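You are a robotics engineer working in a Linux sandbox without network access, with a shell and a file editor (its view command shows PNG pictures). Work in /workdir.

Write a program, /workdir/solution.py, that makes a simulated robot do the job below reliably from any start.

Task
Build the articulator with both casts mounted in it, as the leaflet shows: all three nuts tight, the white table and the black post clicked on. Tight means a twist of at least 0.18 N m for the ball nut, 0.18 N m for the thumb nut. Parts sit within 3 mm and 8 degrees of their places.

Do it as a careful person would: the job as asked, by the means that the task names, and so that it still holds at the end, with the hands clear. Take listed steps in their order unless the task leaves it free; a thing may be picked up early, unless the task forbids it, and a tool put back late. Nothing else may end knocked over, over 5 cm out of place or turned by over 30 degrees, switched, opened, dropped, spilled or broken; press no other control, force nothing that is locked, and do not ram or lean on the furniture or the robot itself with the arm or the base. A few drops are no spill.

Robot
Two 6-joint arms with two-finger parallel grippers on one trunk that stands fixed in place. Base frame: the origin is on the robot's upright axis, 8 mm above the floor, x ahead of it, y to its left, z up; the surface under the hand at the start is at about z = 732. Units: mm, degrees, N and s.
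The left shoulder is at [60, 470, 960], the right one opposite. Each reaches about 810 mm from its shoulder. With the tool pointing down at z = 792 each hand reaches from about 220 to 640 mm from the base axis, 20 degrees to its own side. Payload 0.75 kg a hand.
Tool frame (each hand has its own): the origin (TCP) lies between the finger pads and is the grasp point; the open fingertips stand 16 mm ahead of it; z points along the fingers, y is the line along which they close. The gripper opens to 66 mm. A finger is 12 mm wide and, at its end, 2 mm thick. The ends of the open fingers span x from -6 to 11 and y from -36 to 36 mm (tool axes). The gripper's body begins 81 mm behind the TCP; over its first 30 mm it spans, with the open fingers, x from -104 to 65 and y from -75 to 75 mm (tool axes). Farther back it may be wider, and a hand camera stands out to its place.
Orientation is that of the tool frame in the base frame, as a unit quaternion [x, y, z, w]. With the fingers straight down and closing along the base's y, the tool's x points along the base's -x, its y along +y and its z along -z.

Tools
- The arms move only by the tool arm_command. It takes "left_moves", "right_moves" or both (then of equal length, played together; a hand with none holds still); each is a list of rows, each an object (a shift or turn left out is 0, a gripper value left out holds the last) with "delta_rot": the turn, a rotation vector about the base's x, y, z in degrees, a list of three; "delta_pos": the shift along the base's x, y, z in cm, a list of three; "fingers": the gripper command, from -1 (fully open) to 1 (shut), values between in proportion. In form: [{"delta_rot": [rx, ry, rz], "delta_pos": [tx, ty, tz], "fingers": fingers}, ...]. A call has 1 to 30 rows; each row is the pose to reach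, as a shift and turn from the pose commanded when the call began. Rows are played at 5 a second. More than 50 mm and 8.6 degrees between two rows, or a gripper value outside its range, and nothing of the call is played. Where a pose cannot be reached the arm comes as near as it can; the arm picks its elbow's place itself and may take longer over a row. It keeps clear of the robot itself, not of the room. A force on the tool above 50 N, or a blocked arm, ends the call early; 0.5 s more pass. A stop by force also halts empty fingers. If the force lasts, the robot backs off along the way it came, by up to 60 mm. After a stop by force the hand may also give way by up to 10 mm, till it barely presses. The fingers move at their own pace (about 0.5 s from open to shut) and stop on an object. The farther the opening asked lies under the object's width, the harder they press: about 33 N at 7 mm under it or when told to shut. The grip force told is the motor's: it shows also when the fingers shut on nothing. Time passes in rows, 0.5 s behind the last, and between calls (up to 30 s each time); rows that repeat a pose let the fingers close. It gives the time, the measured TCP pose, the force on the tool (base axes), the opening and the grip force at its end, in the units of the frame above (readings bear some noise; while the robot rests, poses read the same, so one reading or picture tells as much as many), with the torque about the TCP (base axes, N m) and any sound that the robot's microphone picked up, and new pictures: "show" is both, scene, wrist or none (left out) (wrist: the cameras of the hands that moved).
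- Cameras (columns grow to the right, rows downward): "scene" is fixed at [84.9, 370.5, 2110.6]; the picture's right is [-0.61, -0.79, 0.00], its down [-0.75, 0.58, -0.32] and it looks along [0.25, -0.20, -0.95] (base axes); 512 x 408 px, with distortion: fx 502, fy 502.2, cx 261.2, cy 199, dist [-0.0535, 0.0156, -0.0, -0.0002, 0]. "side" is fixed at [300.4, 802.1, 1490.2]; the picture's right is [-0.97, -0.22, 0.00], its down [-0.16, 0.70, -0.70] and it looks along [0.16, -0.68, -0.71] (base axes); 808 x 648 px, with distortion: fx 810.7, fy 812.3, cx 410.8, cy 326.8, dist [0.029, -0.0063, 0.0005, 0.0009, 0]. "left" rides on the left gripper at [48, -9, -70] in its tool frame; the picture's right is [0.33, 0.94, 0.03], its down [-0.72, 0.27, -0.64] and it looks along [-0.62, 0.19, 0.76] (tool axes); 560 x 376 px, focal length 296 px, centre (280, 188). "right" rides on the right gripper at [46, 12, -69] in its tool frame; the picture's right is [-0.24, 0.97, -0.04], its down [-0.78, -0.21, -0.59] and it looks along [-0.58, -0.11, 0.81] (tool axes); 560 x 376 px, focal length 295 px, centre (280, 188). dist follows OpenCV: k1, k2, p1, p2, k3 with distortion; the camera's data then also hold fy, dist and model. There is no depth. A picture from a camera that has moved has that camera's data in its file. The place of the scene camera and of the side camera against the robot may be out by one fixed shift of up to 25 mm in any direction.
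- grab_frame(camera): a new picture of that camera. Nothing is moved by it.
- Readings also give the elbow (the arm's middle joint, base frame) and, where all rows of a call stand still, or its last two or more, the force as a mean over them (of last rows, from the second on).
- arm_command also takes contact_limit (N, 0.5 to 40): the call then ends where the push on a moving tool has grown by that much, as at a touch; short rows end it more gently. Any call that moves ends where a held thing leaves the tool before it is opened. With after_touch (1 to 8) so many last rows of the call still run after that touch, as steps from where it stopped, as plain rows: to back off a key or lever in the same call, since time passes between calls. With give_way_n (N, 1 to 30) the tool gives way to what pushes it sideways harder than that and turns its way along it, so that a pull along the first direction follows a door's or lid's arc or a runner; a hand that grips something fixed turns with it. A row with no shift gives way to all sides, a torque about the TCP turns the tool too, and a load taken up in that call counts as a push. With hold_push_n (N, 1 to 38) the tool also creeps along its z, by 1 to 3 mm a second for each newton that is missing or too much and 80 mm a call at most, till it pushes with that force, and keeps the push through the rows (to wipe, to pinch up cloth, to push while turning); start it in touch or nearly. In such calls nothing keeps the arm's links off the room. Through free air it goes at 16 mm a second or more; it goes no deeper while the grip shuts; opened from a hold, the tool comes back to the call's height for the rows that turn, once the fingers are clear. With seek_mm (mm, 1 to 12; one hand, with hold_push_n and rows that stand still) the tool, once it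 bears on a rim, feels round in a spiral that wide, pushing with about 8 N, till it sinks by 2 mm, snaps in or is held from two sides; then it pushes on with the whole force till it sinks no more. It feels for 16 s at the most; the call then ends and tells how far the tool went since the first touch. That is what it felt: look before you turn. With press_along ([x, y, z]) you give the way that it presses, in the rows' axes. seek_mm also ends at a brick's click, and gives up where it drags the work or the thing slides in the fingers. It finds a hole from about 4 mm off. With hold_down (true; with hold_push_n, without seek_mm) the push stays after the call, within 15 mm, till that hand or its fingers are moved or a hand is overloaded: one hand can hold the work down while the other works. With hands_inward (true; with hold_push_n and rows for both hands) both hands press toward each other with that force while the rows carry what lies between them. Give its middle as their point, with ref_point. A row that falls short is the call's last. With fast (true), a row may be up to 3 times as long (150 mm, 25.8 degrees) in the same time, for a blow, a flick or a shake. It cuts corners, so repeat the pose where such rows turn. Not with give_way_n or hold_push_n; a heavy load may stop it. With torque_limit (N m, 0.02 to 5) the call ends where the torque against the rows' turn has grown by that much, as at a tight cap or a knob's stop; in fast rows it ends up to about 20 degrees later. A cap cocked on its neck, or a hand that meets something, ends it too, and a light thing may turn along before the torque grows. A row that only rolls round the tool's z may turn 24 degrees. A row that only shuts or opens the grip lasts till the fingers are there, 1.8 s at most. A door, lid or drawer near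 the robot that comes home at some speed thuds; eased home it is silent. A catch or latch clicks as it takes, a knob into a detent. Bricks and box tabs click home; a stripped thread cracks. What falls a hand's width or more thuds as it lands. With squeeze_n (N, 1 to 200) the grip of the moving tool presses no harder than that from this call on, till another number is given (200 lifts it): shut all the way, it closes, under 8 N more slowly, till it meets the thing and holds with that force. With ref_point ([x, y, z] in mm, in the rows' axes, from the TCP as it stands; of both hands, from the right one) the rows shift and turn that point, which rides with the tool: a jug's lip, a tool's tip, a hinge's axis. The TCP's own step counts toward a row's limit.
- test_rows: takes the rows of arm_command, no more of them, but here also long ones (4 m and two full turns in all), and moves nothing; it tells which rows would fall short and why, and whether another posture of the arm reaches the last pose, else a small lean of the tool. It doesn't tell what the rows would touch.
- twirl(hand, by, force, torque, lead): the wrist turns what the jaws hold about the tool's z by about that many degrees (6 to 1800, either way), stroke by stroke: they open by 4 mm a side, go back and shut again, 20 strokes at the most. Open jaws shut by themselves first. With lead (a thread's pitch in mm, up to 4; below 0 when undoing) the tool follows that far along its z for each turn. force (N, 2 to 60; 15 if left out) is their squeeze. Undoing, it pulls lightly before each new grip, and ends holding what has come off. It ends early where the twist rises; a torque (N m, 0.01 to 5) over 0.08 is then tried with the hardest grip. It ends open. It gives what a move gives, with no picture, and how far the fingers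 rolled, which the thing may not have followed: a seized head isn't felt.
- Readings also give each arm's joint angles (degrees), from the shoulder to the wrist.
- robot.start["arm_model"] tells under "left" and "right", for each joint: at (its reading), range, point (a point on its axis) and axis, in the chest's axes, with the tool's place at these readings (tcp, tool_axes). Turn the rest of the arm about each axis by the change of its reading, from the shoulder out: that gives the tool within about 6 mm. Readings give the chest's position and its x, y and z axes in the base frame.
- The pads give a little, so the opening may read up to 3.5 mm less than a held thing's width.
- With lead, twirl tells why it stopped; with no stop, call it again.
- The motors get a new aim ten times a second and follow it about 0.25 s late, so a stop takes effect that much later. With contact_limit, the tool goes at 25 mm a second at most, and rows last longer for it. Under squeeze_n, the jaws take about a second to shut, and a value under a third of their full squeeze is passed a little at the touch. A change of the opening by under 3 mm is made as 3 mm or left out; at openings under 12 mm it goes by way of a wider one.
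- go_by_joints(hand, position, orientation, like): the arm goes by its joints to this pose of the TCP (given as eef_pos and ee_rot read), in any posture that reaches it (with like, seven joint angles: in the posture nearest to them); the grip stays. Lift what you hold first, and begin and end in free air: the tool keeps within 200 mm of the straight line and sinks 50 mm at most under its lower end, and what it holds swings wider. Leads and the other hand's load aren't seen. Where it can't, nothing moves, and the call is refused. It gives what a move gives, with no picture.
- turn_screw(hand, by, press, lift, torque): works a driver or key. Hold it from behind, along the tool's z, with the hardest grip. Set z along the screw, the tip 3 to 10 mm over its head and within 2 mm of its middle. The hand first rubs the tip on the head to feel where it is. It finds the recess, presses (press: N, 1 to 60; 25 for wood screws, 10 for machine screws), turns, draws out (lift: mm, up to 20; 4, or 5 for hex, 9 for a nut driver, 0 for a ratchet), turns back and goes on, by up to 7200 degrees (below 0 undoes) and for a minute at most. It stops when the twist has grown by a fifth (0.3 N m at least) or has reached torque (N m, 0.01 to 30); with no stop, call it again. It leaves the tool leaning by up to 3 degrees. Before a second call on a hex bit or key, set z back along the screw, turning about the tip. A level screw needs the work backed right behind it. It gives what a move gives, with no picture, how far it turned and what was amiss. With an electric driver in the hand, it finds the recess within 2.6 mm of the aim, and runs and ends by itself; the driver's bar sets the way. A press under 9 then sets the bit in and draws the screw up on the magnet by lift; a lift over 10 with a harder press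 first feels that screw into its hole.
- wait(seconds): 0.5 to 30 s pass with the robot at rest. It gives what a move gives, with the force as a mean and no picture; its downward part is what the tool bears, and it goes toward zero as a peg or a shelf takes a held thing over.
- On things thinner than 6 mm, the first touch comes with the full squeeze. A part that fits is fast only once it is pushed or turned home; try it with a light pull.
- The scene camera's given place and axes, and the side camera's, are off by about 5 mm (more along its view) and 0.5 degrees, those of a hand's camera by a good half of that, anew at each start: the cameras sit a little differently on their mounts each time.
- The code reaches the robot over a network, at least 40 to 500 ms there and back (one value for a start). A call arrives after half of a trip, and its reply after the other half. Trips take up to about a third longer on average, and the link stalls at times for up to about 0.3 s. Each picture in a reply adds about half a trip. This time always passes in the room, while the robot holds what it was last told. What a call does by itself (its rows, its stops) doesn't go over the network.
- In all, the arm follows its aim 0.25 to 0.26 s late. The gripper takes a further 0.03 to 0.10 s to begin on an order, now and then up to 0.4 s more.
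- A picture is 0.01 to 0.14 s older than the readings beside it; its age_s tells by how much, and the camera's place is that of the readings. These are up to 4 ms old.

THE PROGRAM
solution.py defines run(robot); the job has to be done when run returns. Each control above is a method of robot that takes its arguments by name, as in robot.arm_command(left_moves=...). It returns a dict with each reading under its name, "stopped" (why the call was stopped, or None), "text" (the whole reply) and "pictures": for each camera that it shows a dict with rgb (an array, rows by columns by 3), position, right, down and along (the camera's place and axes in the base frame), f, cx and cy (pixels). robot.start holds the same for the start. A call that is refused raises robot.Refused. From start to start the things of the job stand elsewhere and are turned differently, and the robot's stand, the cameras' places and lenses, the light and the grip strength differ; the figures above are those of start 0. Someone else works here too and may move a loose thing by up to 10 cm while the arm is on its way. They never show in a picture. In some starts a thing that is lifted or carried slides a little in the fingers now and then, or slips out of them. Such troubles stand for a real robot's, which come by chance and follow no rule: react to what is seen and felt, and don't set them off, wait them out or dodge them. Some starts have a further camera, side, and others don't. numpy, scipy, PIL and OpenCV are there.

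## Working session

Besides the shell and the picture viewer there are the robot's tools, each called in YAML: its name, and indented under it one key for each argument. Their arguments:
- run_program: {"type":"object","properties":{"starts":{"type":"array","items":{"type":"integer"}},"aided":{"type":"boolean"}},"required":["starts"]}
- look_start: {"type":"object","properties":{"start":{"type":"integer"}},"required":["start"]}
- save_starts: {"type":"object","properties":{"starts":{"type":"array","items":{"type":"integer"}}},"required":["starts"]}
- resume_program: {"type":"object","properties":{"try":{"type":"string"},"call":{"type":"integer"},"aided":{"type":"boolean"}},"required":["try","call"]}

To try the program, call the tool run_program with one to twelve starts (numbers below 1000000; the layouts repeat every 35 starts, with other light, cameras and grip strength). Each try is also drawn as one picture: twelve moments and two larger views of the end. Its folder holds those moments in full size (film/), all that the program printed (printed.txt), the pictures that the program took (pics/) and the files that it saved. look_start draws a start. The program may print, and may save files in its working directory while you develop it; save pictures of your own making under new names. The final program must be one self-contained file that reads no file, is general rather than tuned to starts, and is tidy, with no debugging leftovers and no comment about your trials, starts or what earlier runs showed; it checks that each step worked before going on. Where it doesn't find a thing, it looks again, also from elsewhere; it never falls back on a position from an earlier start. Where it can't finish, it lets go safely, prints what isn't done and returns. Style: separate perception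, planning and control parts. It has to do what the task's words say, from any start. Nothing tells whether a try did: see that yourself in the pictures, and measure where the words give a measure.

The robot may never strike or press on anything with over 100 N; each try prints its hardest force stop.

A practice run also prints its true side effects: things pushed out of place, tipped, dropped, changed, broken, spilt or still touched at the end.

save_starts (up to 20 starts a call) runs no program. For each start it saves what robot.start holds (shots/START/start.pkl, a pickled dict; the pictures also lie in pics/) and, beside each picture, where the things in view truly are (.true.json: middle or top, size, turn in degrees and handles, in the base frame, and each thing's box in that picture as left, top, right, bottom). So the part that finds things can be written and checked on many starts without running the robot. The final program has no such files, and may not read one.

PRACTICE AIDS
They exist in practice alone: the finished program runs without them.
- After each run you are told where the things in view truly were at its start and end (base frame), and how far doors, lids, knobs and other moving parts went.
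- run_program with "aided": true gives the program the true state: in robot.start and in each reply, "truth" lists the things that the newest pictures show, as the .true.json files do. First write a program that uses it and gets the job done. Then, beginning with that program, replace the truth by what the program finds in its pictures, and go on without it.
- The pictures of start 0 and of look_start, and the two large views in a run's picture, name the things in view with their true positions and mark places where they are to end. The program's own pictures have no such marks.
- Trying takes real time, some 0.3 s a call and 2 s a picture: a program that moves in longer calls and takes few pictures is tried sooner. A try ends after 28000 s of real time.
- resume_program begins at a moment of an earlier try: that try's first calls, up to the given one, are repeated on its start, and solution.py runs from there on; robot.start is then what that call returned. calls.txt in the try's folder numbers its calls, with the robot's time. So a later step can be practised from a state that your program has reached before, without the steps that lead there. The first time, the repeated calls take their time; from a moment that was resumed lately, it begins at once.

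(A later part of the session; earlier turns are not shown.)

```bash
cd /workdir && wc -l src/*.py && cat build.sh && cat src/0_head.py src/1_geometry.py src/2_shapes.py
```

```text
    20 src/0_head.py
   244 src/1_geometry.py
   167 src/2_shapes.py
   177 src/3_fit.py
   127 src/4_belief.py
   232 src/5_world.py
   229 src/6_find.py
   441 src/7_plan.py
   208 src/8_control.py
   493 src/9_skills.py
  2338 total
#!/bin/bash
cd /workdir && cat src/[0-9]*.py > dev/sol.py && python -c "import ast;ast.parse(open('dev/sol.py').read())"
"""Builds the dental articulator with a two-armed robot.

Geometry    rigid motions, the arms' kinematics and the shapes of the parts and the gripper
Perception  finds the parts in the hand cameras' pictures and calibrates the arms on them
Planning    picks the place to build at, and a hand and a grasp for each part
Control     moves the soft arms precisely, and grips, sets down, presses and tightens
Job         the leaflet's steps, each one checked before the next begins

Lengths are in mm, forces in N; joint angles, yaws and leans are in degrees, twists in radians.
"""
from dataclasses import dataclass
from functools import cache
from itertools import product

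import cv2
import numpy as np
from scipy.linalg import block_diag
from scipy.spatial import ConvexHull
from scipy.spatial.transform import Rotation


# ======================================================================================
# Geometry
# ======================================================================================

UP = np.array([0.0, 0.0, 1.0])


def rot_x(angle):
    c, s = np.cos(np.radians(angle)), np.sin(np.radians(angle))
    return np.array([[1, 0, 0], [0, c, -s], [0, s, c]])


def rot_y(angle):
    c, s = np.cos(np.radians(angle)), np.sin(np.radians(angle))
    return np.array([[c, 0, s], [0, 1, 0], [-s, 0, c]])


def rot_z(angle):
    c, s = np.cos(np.radians(angle)), np.sin(np.radians(angle))
    return np.array([[c, -s, 0], [s, c, 0], [0, 0, 1]])


def pose(rotation=None, position=(0, 0, 0)):
    result = np.eye(4)
    if rotation is not None:
        result[:3, :3] = rotation
    result[:3, 3] = position
    return result


def shift(x=0.0, y=0.0, z=0.0):
    return pose(None, (x, y, z))


def invert(place):
    return np.linalg.inv(place)


def carry(place, points):
    return points @ place[:3, :3].T + place[:3, 3]


def from_twist(twist):
    return pose(cv2.Rodrigues(np.array(twist[3:], float))[0], twist[:3])


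def to_twist(place):
    return np.concatenate([place[:3, 3], Rotation.from_matrix(place[:3, :3]).as_rotvec()])


def adjoint(place):
    """Turns a small motion given in the axes of `place` into the same motion in its parent's."""
    x, y, z = place[:3, 3]
    result = np.zeros((6, 6))
    result[:3, :3] = result[3:, 3:] = place[:3, :3]
    result[:3, 3:] = np.array([[0, -z, y], [z, 0, -x], [-y, x, 0]]) @ place[:3, :3]
    return result


def spread(lengths, angles):
    """Standard deviations of a twist, from millimetres and degrees."""
    return np.concatenate([np.ones(3) * lengths, np.ones(3) * np.radians(angles)])


def unit(vectors):
    return vectors / np.maximum(np.linalg.norm(vectors, axis=-1, keepdims=True), 1e-9)


def heading(vector):
    return np.degrees(np.arctan2(vector[1], vector[0]))


def wrap(angle, period=360.0):
    return (angle + period / 2) % period - period / 2


def angle_between(a, b):
    return np.degrees(np.arccos(np.clip(unit(a) @ unit(b), -1, 1)))


# ---- Arm kinematics: waist, shoulder, elbow, forearm roll, wrist pitch, tool roll ----

SHOULDER = {"left": np.array([60.0, 470.0, 960.0]), "right": np.array([60.0, -470.0, 960.0])}
UPPER_ARM = np.array([59.55, 0.0, 300.0])
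FOREARM = 300.0
WRIST_TO_TOOL = 199.8
JOINT_STOPS = np.array([[-150, -80, 20, -150, 8, -173], [150, 69.5, 172, 150, 125, 173]])


def chain(side, joints):
    """The tool's pose, and a point on each joint's axis with that axis."""
    waist = rot_z(joints[0])
    fore = waist @ rot_y(joints[1] + joints[2])
    rolled = fore @ rot_z(joints[3])
    tool = rolled @ rot_y(joints[4]) @ rot_z(joints[5])
    shoulder = SHOULDER[side]
    elbow = shoulder + waist @ rot_y(joints[1]) @ UPPER_ARM
    wrist = elbow + FOREARM * fore[:, 2]
    points = np.array([shoulder, shoulder, elbow, wrist, wrist, wrist])
    axes = np.array([UP, waist[:, 1], waist[:, 1], fore[:, 2], rolled[:, 1], tool[:, 2]])
    return pose(tool, wrist + WRIST_TO_TOOL * tool[:, 2]), points, axes


def forward(side, joints):
    return chain(side, joints)[0]


def inverse(side, tools):
    """The joint angles that give tool poses with the elbow up. Beyond its length the arm is stretched."""
    x, y, z = np.moveaxis(tools[..., :3, 3] - WRIST_TO_TOOL * tools[..., :3, 2] - SHOULDER[side], -1, 0)
    upper, kink = np.linalg.norm(UPPER_ARM), np.arctan2(UPPER_ARM[0], UPPER_ARM[2])
    span = np.clip(np.sqrt(x * x + y * y + z * z), 50, upper + FOREARM - 0.01)
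    waist = np.arctan2(y, x)
    shoulder = np.arctan2(np.hypot(x, y), z) - np.arccos((upper ** 2 + span ** 2 - FOREARM ** 2) / (2 * upper * span)) - kink
    elbow = np.arccos((span ** 2 - upper ** 2 - FOREARM ** 2) / (2 * upper * FOREARM)) + kink
    ahead, left, up = np.moveaxis(tools[..., :3, :3], (-2, -1), (0, 1))
    ahead, left = np.cos(waist) * ahead + np.sin(waist) * left, np.cos(waist) * left - np.sin(waist) * ahead
    dip = shoulder + elbow
    ahead, up = np.cos(dip) * ahead - np.sin(dip) * up, np.sin(dip) * ahead + np.cos(dip) * up
    return np.degrees(np.stack([waist, shoulder, elbow, np.arctan2(left[2], ahead[2]),
                                np.arccos(np.clip(up[2], -1, 1)), np.arctan2(up[1], -up[0])], axis=-1))


def pointing_down(yaw, lean=0.0):
    """A tool that closes level, its camera on the side away from `yaw` and its fingers leaning toward it."""
    return rot_z(yaw) @ rot_y(180 - lean)


# ---- Shapes ----

class Solid:
    """A convex body. `outline` and `crease` tell how well its contour and its inner edges show."""

    def __init__(self, *layers, outline=1.0, crease=0.0):
        self.corners = np.vstack(layers)
        self.outline, self.crease = outline, crease
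        self.hull = ConvexHull(self.corners)
        self.planes = np.unique(self.hull.equations.round(5), axis=0)
        self.centre = (self.corners.min(0) + self.corners.max(0)) / 2
        self.radius = np.linalg.norm(self.corners - self.centre, axis=1).max()

    def edges(self):
        """Both ends of each edge and the normals of the two faces that meet there."""
        face, corner = np.nonzero(self.hull.neighbors > np.arange(len(self.hull.neighbors))[:, None])
        first, second = self.hull.equations[face, :3], self.hull.equations[self.hull.neighbors[face, corner], :3]
        ends = [self.corners[self.hull.simplices[face, (corner + k) % 3]] for k in (1, 2)]
        bent = np.sum(first * second, axis=1) < 0.9999
        return ends[0][bent], ends[1][bent], first[bent], second[bent]

    def distance(self, points):
        """How far the points lie outside the body at least; negative inside it."""
        return (points @ self.planes[:, :3].T + self.planes[:, 3]).max(axis=1)

    def hides(self, points, eye, margin):
        rays = eye - points
        along = np.clip(np.sum((self.centre - points) * rays, axis=1) / np.sum(rays * rays, axis=1), 0, 1)
        hidden = np.linalg.norm(points + along[:, None] * rays - self.centre, axis=1) < self.radius + margin
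        if hidden.any():
            height = points[hidden] @ self.planes[:, :3].T + self.planes[:, 3] - margin
            slope = rays[hidden] @ self.planes[:, :3].T + 1e-9
            crossing = -height / slope
            hidden[hidden] = (np.where(slope < 0, crossing, 0).max(axis=1)
                              < np.where(slope > 0, crossing, 1).min(axis=1))
        return hidden


class Mark:
    """A closed line that shows on a level face, such as the rim of a hole."""

    def __init__(self, corners, crease=1.0, facing=UP):
        self.corners, self.facing = corners, facing
        self.outline, self.crease = 0.0, crease

    def edges(self):
        normals = np.tile(self.facing, (len(self.corners), 1))
        return self.corners, np.roll(self.corners, 1, axis=0), normals, normals


class Shape:
    """Convex bodies and marks, with sample points along all their edges."""

    STEP = 2.0

    def __init__(self, pieces):
        self.solids = [piece for piece in pieces if isinstance(piece, Solid)]
        self.corners = np.vstack([solid.corners for solid in self.solids])
        self.bounds = self.corners.min(0), self.corners.max(0)
        self.centre = sum(self.bounds) / 2
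        self.radius = np.linalg.norm(self.corners - self.centre, axis=1).max()
        self.height = self.corners[:, 2].max()
        samples = [np.concatenate(column) for column in zip(*map(self.sample, pieces))]
        self.points, self.steps, self.first, self.second, self.outline, self.crease = samples

    def sample(self, piece):
        starts, ends, first, second = piece.edges()
        counts = np.ceil(np.linalg.norm(ends - starts, axis=1) / self.STEP).astype(int)
        edge = np.repeat(np.arange(len(counts)), counts)
        steps = ((ends - starts) / counts[:, None])[edge]
        points = starts[edge] + steps * (np.arange(len(edge)) - (np.cumsum(counts) - counts)[edge] + 0.5)[:, None]
        sharp = (np.sum(first * second, axis=1) < 0.75) | isinstance(piece, Mark)
        bare = np.ones(len(points), bool)
        for other in self.solids:
            if other is not piece and isinstance(piece, Solid):
                bare &= other.distance(points) > 0.02
        columns = points, steps, first[edge], second[edge], np.full(len(edge), piece.outline), piece.crease * sharp[edge]
        return [column[bare] for column in columns]

    def weights_from(self, eye):
        """How well each edge sample shows from a point, but for what stands before it."""
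        rays = eye - self.points
        first, second = np.sum(rays * self.first, axis=1) > 0, np.sum(rays * self.second, axis=1) > 0
        return np.where(first != second, self.outline, self.crease * first)


def ring(radius, z, x=0.0, y=0.0, count=24):
    angles = np.linspace(0, 2 * np.pi, count, endpoint=False)
    radius = radius * (1 + (np.pi / count) ** 2 / 3)
    return np.column_stack([x + radius * np.cos(angles), y + radius * np.sin(angles), np.full(count, z)])


def drum(radius, bottom, top, x=0.0, y=0.0, count=24, **looks):
    return Solid(ring(radius, bottom, x, y, count), ring(radius, top, x, y, count), **looks)


def oblong(half, near, far, z, corner=0.0):
    """A rectangle from -half to half in x and from near to far in y, with rounded corners."""
    points = []
    for k, (x, y) in enumerate([(half - corner, far - corner), (corner - half, far - corner),
                                (corner - half, near + corner), (half - corner, near + corner)]):
        angles = np.radians(90 * k + np.linspace(0, 90, 5 if corner else 1))
        points += [(x + corner * np.cos(a), y + corner * np.sin(a), z) for a in angles]
    return np.array(points)


def slab(half, near, far, bottom, top, corner=0.0, **looks):
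    return Solid(oblong(half, near, far, bottom, corner), oblong(half, near, far, top, corner), **looks)


def mirrored(half_outline, z, size=1.0):
    """A level outline from its half at positive x."""
    half = size * np.array(half_outline, float)
    return np.column_stack([np.vstack([half, half[::-1] * (-1, 1)]), np.full(2 * len(half), z)])


# Each part's axes are those it has in the finished articulator: z up, x along the cross bar, the nose
# toward -y. Its origin lies under its middle. The kit's common size factor is measured at run time.

FOOT = 1.0  # a chamfered bottom edge shows this far above the underside


def frame_shape(rod=(53.4, 54.4, 3.6, 97.7), height=13.3, bar=(67.6, 15.1, 7.4), stem=(20.9, -73.2, 10.8), disc=29.9,
                peg=(18.4, 2.5, 17.0), stud=(-54.6, 2.7, 19.6)):
    pieces = [slab(bar[0], rod[1] - bar[1], rod[1] + bar[1], FOOT, height, bar[2], crease=0.1),
              slab(stem[0], stem[1], rod[1], FOOT, height, stem[2], crease=0.1),
              drum(disc, FOOT, height, count=48, crease=0.1),
              drum(stud[1], height, stud[2], 0, stud[0], count=10, outline=0.4)]
    for side in (-1, 1):
        pieces += [drum(rod[2], height, rod[3], side * rod[0], rod[1], count=12, outline=0.3),
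                   drum(peg[1], height, peg[2], side * peg[0], count=10, outline=0.4)]
    return pieces


def puck(radius, bottom, rim, face, top, count=24, outline=1.0, shown=(0.3, 0.3)):
    """A drum with a chamfer from its rim up to its face. `shown` tells how well those two edges show."""
    return [Solid(ring(radius, bottom, count=count), ring(radius, rim, count=count), ring(face, top, count=count), outline=outline),
            Mark(ring(radius, rim, count=count), shown[0]), Mark(ring(face, top, count=count), shown[1])]


def column_shape(radius=9.5, rim=64.0, face=9.0, height=64.6, bore=4.1):
    return [*puck(radius, FOOT, rim, face, height, outline=0.3, shown=(0.2, 0.7)), Mark(ring(bore, height), 3.0)]


def cross_bar_shape(half=64.9, width=10.7, rim=8.3, bevel=0.34, height=9.4, corner=7.8, hole_x=53.0, hole=4.3):
    face = oblong(half - bevel, bevel - width, width - bevel, height, corner - bevel)
    return [Solid(oblong(half, -width, width, FOOT, corner), oblong(half, -width, width, rim, corner), face, outline=0.3),
            Mark(face), Mark(ring(hole, height, -hole_x), 1.5), Mark(ring(hole, height, hole_x), 1.5)]


def ball_nut_shape(radius=12.2, rim=9.5, face=12.0, height=9.8, collar=(8.5, 11.5), neck=(2.6, 15.0),
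                   ball=(5.5, 20.5)):
    belts = [ring(ball[0] * np.cos(a), ball[1] + ball[0] * np.sin(a), count=14) for a in np.radians(range(-50, 81, 26))]
    return [*puck(radius, FOOT, rim, face, height), Solid(*belts, outline=0.5),
            Solid(ring(collar[0], height), ring(*collar), ring(*neck), outline=0.2, crease=0.2)]


def key_shape(base, key):
    return Solid(oblong(key[0] + 1.5, -key[1] - 1.5, key[1] + 1.5, base),
                 oblong(key[0], -key[1], key[1], base + key[2]), outline=0.5, crease=0.2)


def black_plate_shape(radius=25.9, rim=9.0, face=25.4, height=9.7, key=(8.6, 4.7, 5.7), hole_x=18.2, hole=3.1):
    return [*puck(radius, FOOT, rim, face, height, 40), key_shape(height, key),
            Mark(ring(hole, height, -hole_x), 3.0), Mark(ring(hole, height, hole_x), 3.0)]


def red_plate_shape(radius=26.0, height=8.9, screw=(2.7, 27.1), peg=(17.8, 2.1, 14.4)):
    pieces = [drum(radius, FOOT, height, count=40, crease=0.4), drum(screw[0], height, screw[1], count=12, outline=0.6)]
    for y in (-peg[0], peg[0]):
        pieces += [drum(peg[1], height, peg[2], 0, y, 10, outline=2.0), Mark(ring(peg[1], height, 0, y, 10))]
    return pieces


def teeth_shape(arch, gum, crown, widths):
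    line = mirrored(arch, 0)
    return [Solid(*[ring(width, z, x, y, 8) for x, y, _ in pair for width, z in zip(widths, (gum, crown))], outline=0.15)
            for pair in zip(line, line[1:])]


def yellow_cast_shape(edge=((29.7, 23.8), (32.8, 17.4), (30.5, 1.19), (21.5, -14.4), (6.7, -23.6)), foot=24.3,
                      body=(11.5, 22.9), arch=((24.2, 16.4), (21.9, 2.3), (13.8, -9.2), (4.4, -16.0)), top=35.8,
                      widths=(7.2, 3.3)):
    return [Solid(ring(foot, FOOT), mirrored(edge, body[0], 0.95), outline=0.4),
            Solid(mirrored(edge, body[0]), mirrored(edge, body[1]), crease=0.1), *teeth_shape(arch, body[1], top, widths)]


def blue_cast_shape(edge=((30.1, 23.3), (32.7, 17.2), (30.3, 1.11), (21.1, -14.5), (6.5, -23.4)), head=(24.0, 36.2),
                    body=(12.5, 24.7), inset=0.97, key=(8.7, 4.9, 5.7),
                    arch=((25.4, 17.0), (22.0, 1.8), (14.5, -10.3), (5.1, -16.1)), widths=(5.6, 2.3)):
    return [Solid(ring(*head, count=32), mirrored(edge, body[1], inset)), key_shape(head[1], key),
            Mark(ring(*head, count=32), 0.3), Mark(mirrored(edge, body[1], inset), 0.5),
            Solid(mirrored(edge, body[0]), mirrored(edge, body[1]), outline=0.5), *teeth_shape(arch, body[0], FOOT, widths)]


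def wax_shape(edge=((28.0, 23.6), (32.1, 18.3), (29.8, 1.9), (21.0, -13.3), (6.5, -22.4)), height=8.5, inset=0.93):
    return [Solid(mirrored(edge, 0.5), mirrored(edge, height), crease=0.1), Mark(mirrored(edge, height, inset), 0.1)]


def upper_arm_shape(bar=(66.5, 12.5, 12.9, 8.6), hinge=(53.1, 54.1, 8.7, 14.5), stem=(13.5, -66.3, 9.5, 8.9),
                    peg_y=17.4, hole=3.3, pin_y=-54.1, stud=(1.9, 20.8)):
    pieces = [slab(bar[0], hinge[1] - bar[1], hinge[1] + bar[1], FOOT, bar[2], bar[3], crease=0.2),
              slab(stem[0], stem[1], hinge[1], FOOT, stem[2], stem[3], crease=0.2),
              drum(stud[0], bar[2], stud[1], 0, hinge[1], 10, outline=0.4)]
    pieces += [Mark(ring(hinge[2], hinge[3], side * hinge[0], hinge[1])) for side in (-1, 1)]
    return pieces + [Mark(ring(hole, stem[2], 0, y, 16), 0.7) for y in (-peg_y, 0, peg_y, pin_y)]


def table_shape(radius=14.4, rim=11.6, face=14.0, height=12.4):
    return puck(radius, FOOT, rim, face, height, outline=0.5, shown=(0.3, 0.6))


def thumb_nut_shape(radius=12.2, collar=4.0, rim=13.9, face=12.0, height=14.3, bore=3.1):
    return [*puck(radius, collar, rim, face, height), drum(7.0, 0, collar, outline=0), Mark(ring(bore, height), 2.0)]


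def post_shape(radius=6.4, shoulder=26.6, tip=4.2, height=29.6):
    return [Solid(ring(radius, 0), ring(radius, shoulder), ring(tip, height)), Mark(ring(3.0, 0), 0.5, -UP)]


def pin_shape(tip=(0.9, 5.5), shaft=2.8, radius=7.1, neck=93.9, rim=107.9, face=6.4, height=109.2):
    return [Solid(ring(tip[0], 0, count=12), ring(shaft, tip[1], count=12), outline=3.0),
            drum(shaft, tip[1], neck, count=12, outline=0.3), *puck(radius, neck, rim, face, height, outline=0.5, shown=(0.5, 1.0))]


def block(half_x, half_y, bottom, top, x=0.0, y=0.0, **looks):
    return Solid(*[oblong(half_x, -half_y, half_y, z) + (x, y, 0) for z in (bottom, top)], **looks)


def stand_shape(plate=(40.4, 96.6, 8.4), holder=(19.3, -71.6, 10.6, 10.7, 42.9),
                pegs=((19.3, -13.2, 2.0, 14.5), (19.6, 33.1, 2.8, 23.5), (19.4, 73.7, 2.8, 23.5))):
    return [block(plate[0], plate[1], 0, plate[2], crease=0.1),
            block(holder[2], holder[3], plate[2], holder[4], *holder[:2], outline=0.6, crease=0.2),
            *[drum(radius, plate[2], top, x, y, 8, outline=0.3) for x, y, radius, top in pegs]]


def finger_shape(side):
    """The finger on one side of y, with the tip of its pad at y = 0."""
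    flip = np.array([1.0, side, 1.0])
    end = flip * [(x, y, 17.0) for x in (-1.8, 8.2) for y in (0.1, 1.7)]
    waist = flip * [(-13.2, 3.2, -16), (11.8, 3.2, -16), (-9.0, 16.0, -16), (14.9, 16.0, -16)]
    heel = flip * [(-23.6, 6, -45), (-15, 31, -45), (20, 6, -45), (20, 31, -45), *product((-26, 12), (8, 25), (-80,))]
    knuckle = flip * [(x, y, z) for x, z, _ in ring(12.7, 0, 12.1, -46.8, 12) for y in (6.6, 29.0)]
    return [Solid(end, waist), Solid(waist, heel, outline=0), Solid(knuckle, outline=0)]


FINGERS = {side: Shape(finger_shape(side)) for side in (-1, 1)}
FINGERTIP = np.array([3.2, 0.0, 17.0])
FULL_OPENING = 66.0


class Kind:
    """What the parts of one sort have in common.

    It looks the same after a turn of `period` about z, or after any turn if that is 0. `tints` are its
    colours, or those of its `patch` where only a patch of it stands out."""

    def __init__(self, name, pieces, period, tints, patch=None):
        self.name, self.shape, self.period, self.tints = name, Shape(pieces), period, tints.split()
        self.patch = Shape([patch]) if patch else self.shape


def twins(kind):
    """The turns about its z that leave a part as it is."""
    return np.array([pose(rot_z(yaw)) for yaw in range(0, 360, kind.period or 15)])


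FRAME = Kind("frame", frame_shape(), 360, "navy")
COLUMN = Kind("column", column_shape(), 0, "hole", drum(3.4, 64.0, 64.6))
CROSS_BAR = Kind("cross bar", cross_bar_shape(), 180, "steel white")
BALL_NUT = Kind("ball nut", ball_nut_shape(), 0, "gold yellow")
BLACK_PLATE = Kind("black plate", black_plate_shape(), 180, "black")
TABLE = Kind("white table", table_shape(), 0, "white steel floor")
YELLOW_CAST = Kind("yellow cast", yellow_cast_shape(), 360, "gold yellow")
WAX = Kind("wax bite", wax_shape(), 360, "pink")
BLUE_CAST = Kind("blue cast", blue_cast_shape(), 360, "white steel floor sky")
RED_PLATE = Kind("red plate", red_plate_shape(), 180, "red")
ARM = Kind("upper arm", upper_arm_shape(), 360, "navy sky")
THUMB_NUT = Kind("thumb nut", thumb_nut_shape(), 0, "black")
POST = Kind("black post", post_shape(), 0, "black")
PIN = Kind("incisal pin", pin_shape(), 0, "steel white", drum(6.5, 107.8, 108.4))
STAND = Kind("pin stand", stand_shape(), 360, "teal")
```

```bash
cd /workdir && cat src/3_fit.py src/4_belief.py
```

```text
# ======================================================================================
# Perception
# ======================================================================================

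# Colours as lightness, redness and yellowness relative to the bench's, each with its spread.
TINTS = {"bench": ((-0.05, 0.0, 0.0), (0.25, 0.035, 0.035)), "shade": ((-0.55, 0.0, 0.0), (0.2, 0.04, 0.04)),
         "floor": ((-0.1, 0.2, 0.06), (0.35, 0.05, 0.07)), "teal": ((-0.55, -0.55, -0.36), (0.4, 0.17, 0.12)),
         "navy": ((-0.64, -0.11, -0.4), (0.25, 0.09, 0.12)), "sky": ((-0.1, -0.1, -0.2), (0.25, 0.08, 0.07)),
         "black": ((-1.15, 0.09, -0.03), (0.28, 0.06, 0.055)), "steel": ((0.0, 0.1, -0.045), (0.3, 0.045, 0.035)),
         "white": ((0.42, 0.11, 0.0), (0.22, 0.05, 0.05)), "gold": ((-0.4, 0.33, 0.9), (0.5, 0.14, 0.35)),
         "yellow": ((-0.02, 0.24, 0.48), (0.25, 0.08, 0.16)), "red": ((-0.6, 1.15, 0.57), (0.27, 0.28, 0.28)),
         "pink": ((-0.05, 0.73, 0.2), (0.2, 0.14, 0.14))}


def colour_of(rgb):
    red, green, blue = np.moveaxis(np.log(rgb + 10), -1, 0)
    return np.stack([(red + green + blue) / 3, red - green, (red + green) / 2 - blue], axis=-1)


class View:
    """One picture of a hand camera, prepared for finding edges and colours."""

    def __init__(self, picture):
        self.image = cv2.GaussianBlur(np.asarray(picture["rgb"], np.float32), (0, 0), 0.6)
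        self.focal = picture["f"]
        self.centre = np.array([picture["cx"], picture["cy"]]) - 0.5
        self.size = np.array(self.image.shape[1::-1])
        tones = np.log(cv2.GaussianBlur(self.image, (0, 0), 0.7) + 25)
        across, down = (cv2.Sobel(tones, -1, *order, scale=0.125) for order in ((1, 0), (0, 1)))
        xx, xy, yy = (cv2.transform(a * b, np.ones((1, 3))) for a, b in ((across, across), (across, down), (down, down)))
        self.grain = cv2.merge([xx - yy, 2 * xy]) / (xx + yy + 0.05 ** 2)[..., None]
        self.soft_grain = cv2.GaussianBlur(self.grain, (0, 0), 1.6)
        self.tints = None

    def tint(self, names, bench_colour):
        """How likely each pixel has one of these tints. A hole is a small spot darker than its rim."""
        if self.tints is None:
            colours = colour_of(self.image) - bench_colour
            odds = [(1 + cv2.transform((colours - np.float32(mean)) ** 2, 1 / np.square([width])) / 6) ** -5
                    for mean, width in TINTS.values()]
            self.tints = dict(zip(TINTS, np.uint8(255 * np.array(odds) / (sum(odds) + 0.003))))
            rims = cv2.morphologyEx(colours[..., 0], cv2.MORPH_CLOSE, np.ones((21, 21)))
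            self.tints["hole"] = np.uint8(255 * np.clip(1.6 * (rims - colours[..., 0]) - 0.3, 0, 1))
        return sum(self.tints[name] / np.float32(255) for name in names)

    def silhouette(self, shape, place):
        mask = np.zeros(self.image.shape[:2], np.uint8)
        for solid in shape.solids:
            corners = carry(place, solid.corners)
            if corners[:, 2].max() > 10:
                cv2.fillConvexPoly(mask, cv2.convexHull(np.int32(8 * self.project(corners))), 1, shift=3)
        return mask

    def project(self, points):
        return self.focal * points[..., :2] / np.maximum(points[..., 2:], 1.0) + self.centre

    def contains(self, pixels, margin=3):
        return np.all((pixels > margin) & (pixels < self.size - 1 - margin), axis=-1)

    @staticmethod
    def read(layer, pixels):
        return cv2.remap(layer, pixels.astype(np.float32), None, cv2.INTER_LINEAR, borderMode=cv2.BORDER_REPLICATE)


def hidden(points, screens):
    """Which points (camera axes) lie behind one of the screens, each a shape, its place and a margin."""
    result = np.zeros(len(points), bool)
    for shape, place, margin in screens:
        back = invert(place)
        local = carry(back, points)
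        for solid in shape.solids:
            result |= solid.hides(local, back[:3, 3], margin)
    return result


class Contour:
    """The edge samples of a shape that show in a view, and how they move when the shape does."""

    def __init__(self, view, shape, place, scale, screens=()):
        sized = place @ np.diag([scale, scale, scale, 1.0])
        weights = shape.weights_from(invert(place)[:3, 3] / scale)
        index = np.flatnonzero(weights)
        points = carry(sized, shape.points[index])
        bare = ~hidden(points, [(shape, sized, -0.05)])
        index, points = index[bare], points[bare]
        worth = weights[index] * np.linalg.norm(shape.steps[index], axis=1)
        shown = (points[:, 2] > 20) & view.contains(view.project(points))
        shown[shown] = ~hidden(points[shown], screens)
        self.share = worth[shown].sum() / max(worth.sum(), 1e-9)
        self.view, self.index, self.kinds = view, index[shown], weights[index[shown]]
        self.points, self.steps = scale * shape.points[self.index], scale * shape.steps[self.index]
        self.move_to(place)

    def move_to(self, place):
        seen = carry(place, self.points)
        self.pixels = self.view.project(seen)
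        lens = np.zeros((len(seen), 2, 3))
        lens[:, 0, 0] = lens[:, 1, 1] = 1
        lens[:, :, 2] = -seen[:, :2] / seen[:, 2:]
        by_shift = (self.view.focal / seen[:, 2])[:, None, None] * lens @ place[:3, :3]
        self.motion = np.concatenate([by_shift, np.cross(self.points[:, None], by_shift)], axis=2)
        steps = np.einsum("nij,nj->ni", by_shift, self.steps)
        self.weights = self.kinds * np.linalg.norm(steps, axis=1)
        self.tangents = unit(steps)
        self.normals = self.tangents[:, ::-1] * (1, -1)

    def search(self, covariance, random):
        """The likely twist that lays the contour best on the picture's edges, and its score."""
        pick = np.searchsorted(np.cumsum(self.weights), (np.arange(110) + 0.5) / 110 * self.weights.sum())
        x, y = self.normals[pick].T
        wanted = (np.column_stack([x * x - y * y, 2 * x * y]).ravel() / len(pick)).astype(np.float32)
        root = np.linalg.cholesky(covariance + 1e-10 * np.eye(6))
        ways, reach, axes = np.linalg.svd(self.motion[pick].reshape(-1, 6) @ root, full_matrices=False)
        ways, reach = (ways * reach).T, reach / np.sqrt(len(pick))
        count = int(np.clip(3 * np.prod(np.maximum(1, 1.6 * reach)), 30, 5000))
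        tries = random.uniform(-2.7, 2.7, (count, 6)) * np.minimum(1, reach)
        tries[0] = 0
        for layer, keep, step in ((self.view.soft_grain, 12, 1.2), (self.view.grain, 5, 0.6), (self.view.grain, 1, 0.0)):
            pixels = self.pixels[pick] + (tries @ ways).reshape(len(tries), -1, 2)
            scores = self.view.read(layer, pixels).reshape(len(tries), -1) @ wanted - 0.004 * np.sum(tries ** 2, axis=1)
            best = tries[np.argsort(-scores)[:keep]]
            jitter = random.normal(size=(40, len(best), 6)) * np.minimum(step / (reach + 1e-9), reach)
            tries = np.vstack([best, *(best + jitter)])
        return root @ axes.T @ best[0], scores.max()

    def measure(self, window):
        """The distance from each sample to the nearest clear edge across it, and how clear that edge is."""
        offsets = np.arange(-5.0, 5.01, 0.5)
        line = self.pixels[:, None] + offsets[:, None] * self.normals[:, None]
        colours = sum(self.view.read(self.view.image, line + k * self.tangents[:, None]) for k in (-1, 0, 1)) / 3
        slopes = np.linalg.norm(colours[:, 3:] - colours[:, :-3], axis=2) / 1.5
        middle, offsets = slopes[:, 1:-1], offsets[1:-4] + 0.75
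        contrast = middle / (colours.mean(axis=(1, 2))[:, None] + 25)
        peaks = (middle >= slopes[:, :-2]) & (middle > slopes[:, 2:])
        rows = np.arange(len(line))
        best = np.argmax(peaks * contrast / (contrast + 0.1) * np.exp(-0.5 * (offsets / window) ** 2), axis=1)
        before, top, after = slopes[rows, best], slopes[rows, best + 1], slopes[rows, best + 2]
        gaps = offsets[best] + 0.25 * np.clip((after - before) / np.maximum(2 * top - before - after, 1e-6), -1, 1)
        contrast = contrast[rows, best] * peaks[rows, best]
        return gaps, contrast ** 2 / (contrast ** 2 + 0.04 ** 2)


@dataclass
class Fit:
    """A shape's place in a camera's axes, as one picture shows it."""

    place: np.ndarray
    information: np.ndarray
    pull: np.ndarray
    quality: float
    share: float


def fit_shape(view, shape, place, covariance, scale, screens, random):
    """Lays a shape's edges on the picture's, starting from a place that is known to within `covariance`."""
    contour = Contour(view, shape, place, scale, screens)
    if contour.weights.sum() < 15:
        return None
    twist = contour.search(covariance, random)[0]
    found = place @ from_twist(twist)
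    if np.abs(contour.motion @ twist).max() > 3:
        contour = Contour(view, shape, found, scale, screens)
        if contour.weights.sum() < 15:
            return None
    prior = np.linalg.inv(covariance + 1e-10 * np.eye(6))
    for window in (2.0, 1.4, 1.0, 0.8):
        contour.move_to(found)
        gaps, clear = contour.measure(window + 0.4)
        agree = clear / (1 + (gaps / window) ** 2) ** 2
        slopes = np.einsum("ni,nij->nj", contour.normals, contour.motion)
        weighted = slopes.T * contour.weights * agree * 0.5
        information, pull = weighted @ slopes, weighted @ gaps
        twist = to_twist(invert(place) @ found)
        found = found @ from_twist(np.linalg.solve(information + prior, pull - prior @ twist))
    return Fit(found, information, pull + information @ twist, np.average(agree, weights=contour.weights), contour.share)


class Belief:
    """A Kalman filter over the kit's size and a tree of frames: arms, cameras, bench and parts."""

    def __init__(self):
        self.scale = 1.0
        self.covariance = np.array([[0.025 ** 2]])
        self.links = []

    def enrol(self, link, deviations):
        first = len(self.covariance)
        self.covariance = block_diag(self.covariance, np.diag(np.square(deviations)))
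        self.links.append(link)
        return slice(first, len(self.covariance))

    def snapshot(self):
        return self.scale, self.covariance.copy(), [dict(vars(link)) for link in self.links]

    def restore(self, snapshot):
        self.scale, self.covariance = snapshot[0], snapshot[1].copy()
        for link, state in zip(self.links, snapshot[2]):
            vars(link).update(state)

    def loosen(self, link, deviations, about=np.eye(4)):
        """Allows for a frame having moved, along and about the axes of a place in it."""
        ways = adjoint(about) * deviations
        self.covariance[link.span, link.span] += ways @ ways.T

    def restart(self, link, parent, local, deviations, about=np.eye(4)):
        link.parent, link.local = parent, local
        self.covariance[link.span] = 0
        self.covariance[:, link.span] = 0
        self.loosen(link, deviations, about)

    def fade(self, link, memory, deviations):
        """Lets a small error that changes with the posture keep only a share of its value."""
        link.local = from_twist(memory * to_twist(link.local))
        self.covariance[link.span] *= memory
        self.covariance[:, link.span] *= memory
        self.loosen(link, deviations * np.sqrt(1 - memory ** 2))

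    def relation(self, base, link):
        """The place of one frame in another, and how its twist depends on the unknowns."""
        slopes = np.zeros((6, len(self.covariance)))
        place = link.place(slopes, 1)
        return invert(base.place(slopes, -1)) @ place, adjoint(invert(place)) @ slopes

    def appearance(self, camera, link):
        """Like relation, for a picture, in which a bigger part looks like a nearer one."""
        place, slopes = self.relation(camera, link)
        slopes[:3, 0] = -place[:3, 3] @ place[:3, :3]
        return place, slopes

    def doubt(self, slopes):
        return slopes @ self.covariance @ slopes.T

    def hand_over(self, link, parent):
        """From now on the frame moves with another parent."""
        link.local, slopes = self.relation(parent, link)
        link.parent = parent
        change = np.eye(len(self.covariance))
        change[link.span] = slopes
        self.covariance = change @ self.covariance @ change.T

    def correct(self, slopes, information, pull):
        """Takes in a measurement, given as its information matrix and that matrix times its residual."""
        shared = self.covariance @ slopes.T
        gain = shared @ np.linalg.inv(np.eye(len(slopes)) + information @ slopes @ shared)
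        self.covariance = self.covariance - gain @ information @ shared.T
        self.covariance = (self.covariance + self.covariance.T) / 2
        change = gain @ pull
        self.scale *= 1 + change[0]
        for link in self.links:
            link.nudge(change[link.span])

    def assume(self, base, link, place, deviations, about=np.eye(4)):
        """Takes in that a frame lies near a place in another."""
        believed, slopes = self.relation(base, link)
        information = np.diag(1 / np.square(deviations))
        self.correct(adjoint(invert(about)) @ slopes, information, information @ to_twist(invert(believed @ about) @ place @ about))


class Link:
    """A frame with an uncertain place in its parent's."""

    def __init__(self, belief, parent, local, deviations):
        self.parent, self.local = parent, local
        self.span = belief.enrol(self, deviations)

    def place(self, slopes=None, sign=1):
        """The place in the base frame. Adds to `slopes` how it moves with the unknowns."""
        place = self.local if self.parent is None else self.parent.place(slopes, sign) @ self.local
        if slopes is not None:
            slopes[:, self.span] += sign * adjoint(place)
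        return place

    def nudge(self, change):
        self.local = self.local @ from_twist(change)


class ArmLink:
    """A tool frame behind joints that read wrong by an offset, and by some play in the way they last turned."""

    OFFSET = (0.5, 0.5, 0.5, 2.0, 2.0, 2.3)
    PLAY = (0.05, 0.05, 0.05, 0.12, 0.12, 0.12)

    def __init__(self, belief, side):
        self.side = side
        self.stand = Link(belief, None, pose(None, SHOULDER[side]), spread(1.0, 0.15))
        self.joints, self.ways, self.errors = np.zeros(6), np.zeros(6), np.zeros(12)
        self.span = belief.enrol(self, self.OFFSET + self.PLAY)

    @property
    def misreading(self):
        return self.errors[:6] + self.errors[6:] * self.ways

    def place(self, slopes=None, sign=1):
        stand = self.stand.place(slopes, sign) @ pose(None, -SHOULDER[self.side])
        place, points, axes = chain(self.side, self.joints + self.misreading)
        if slopes is not None:
            screws = np.radians(np.hstack([np.cross(points, axes), axes]).T)
            slopes[:, self.span] += sign * np.hstack([screws, screws * self.ways])
        return stand @ place

    def nudge(self, change):
        self.errors = self.errors + change
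```

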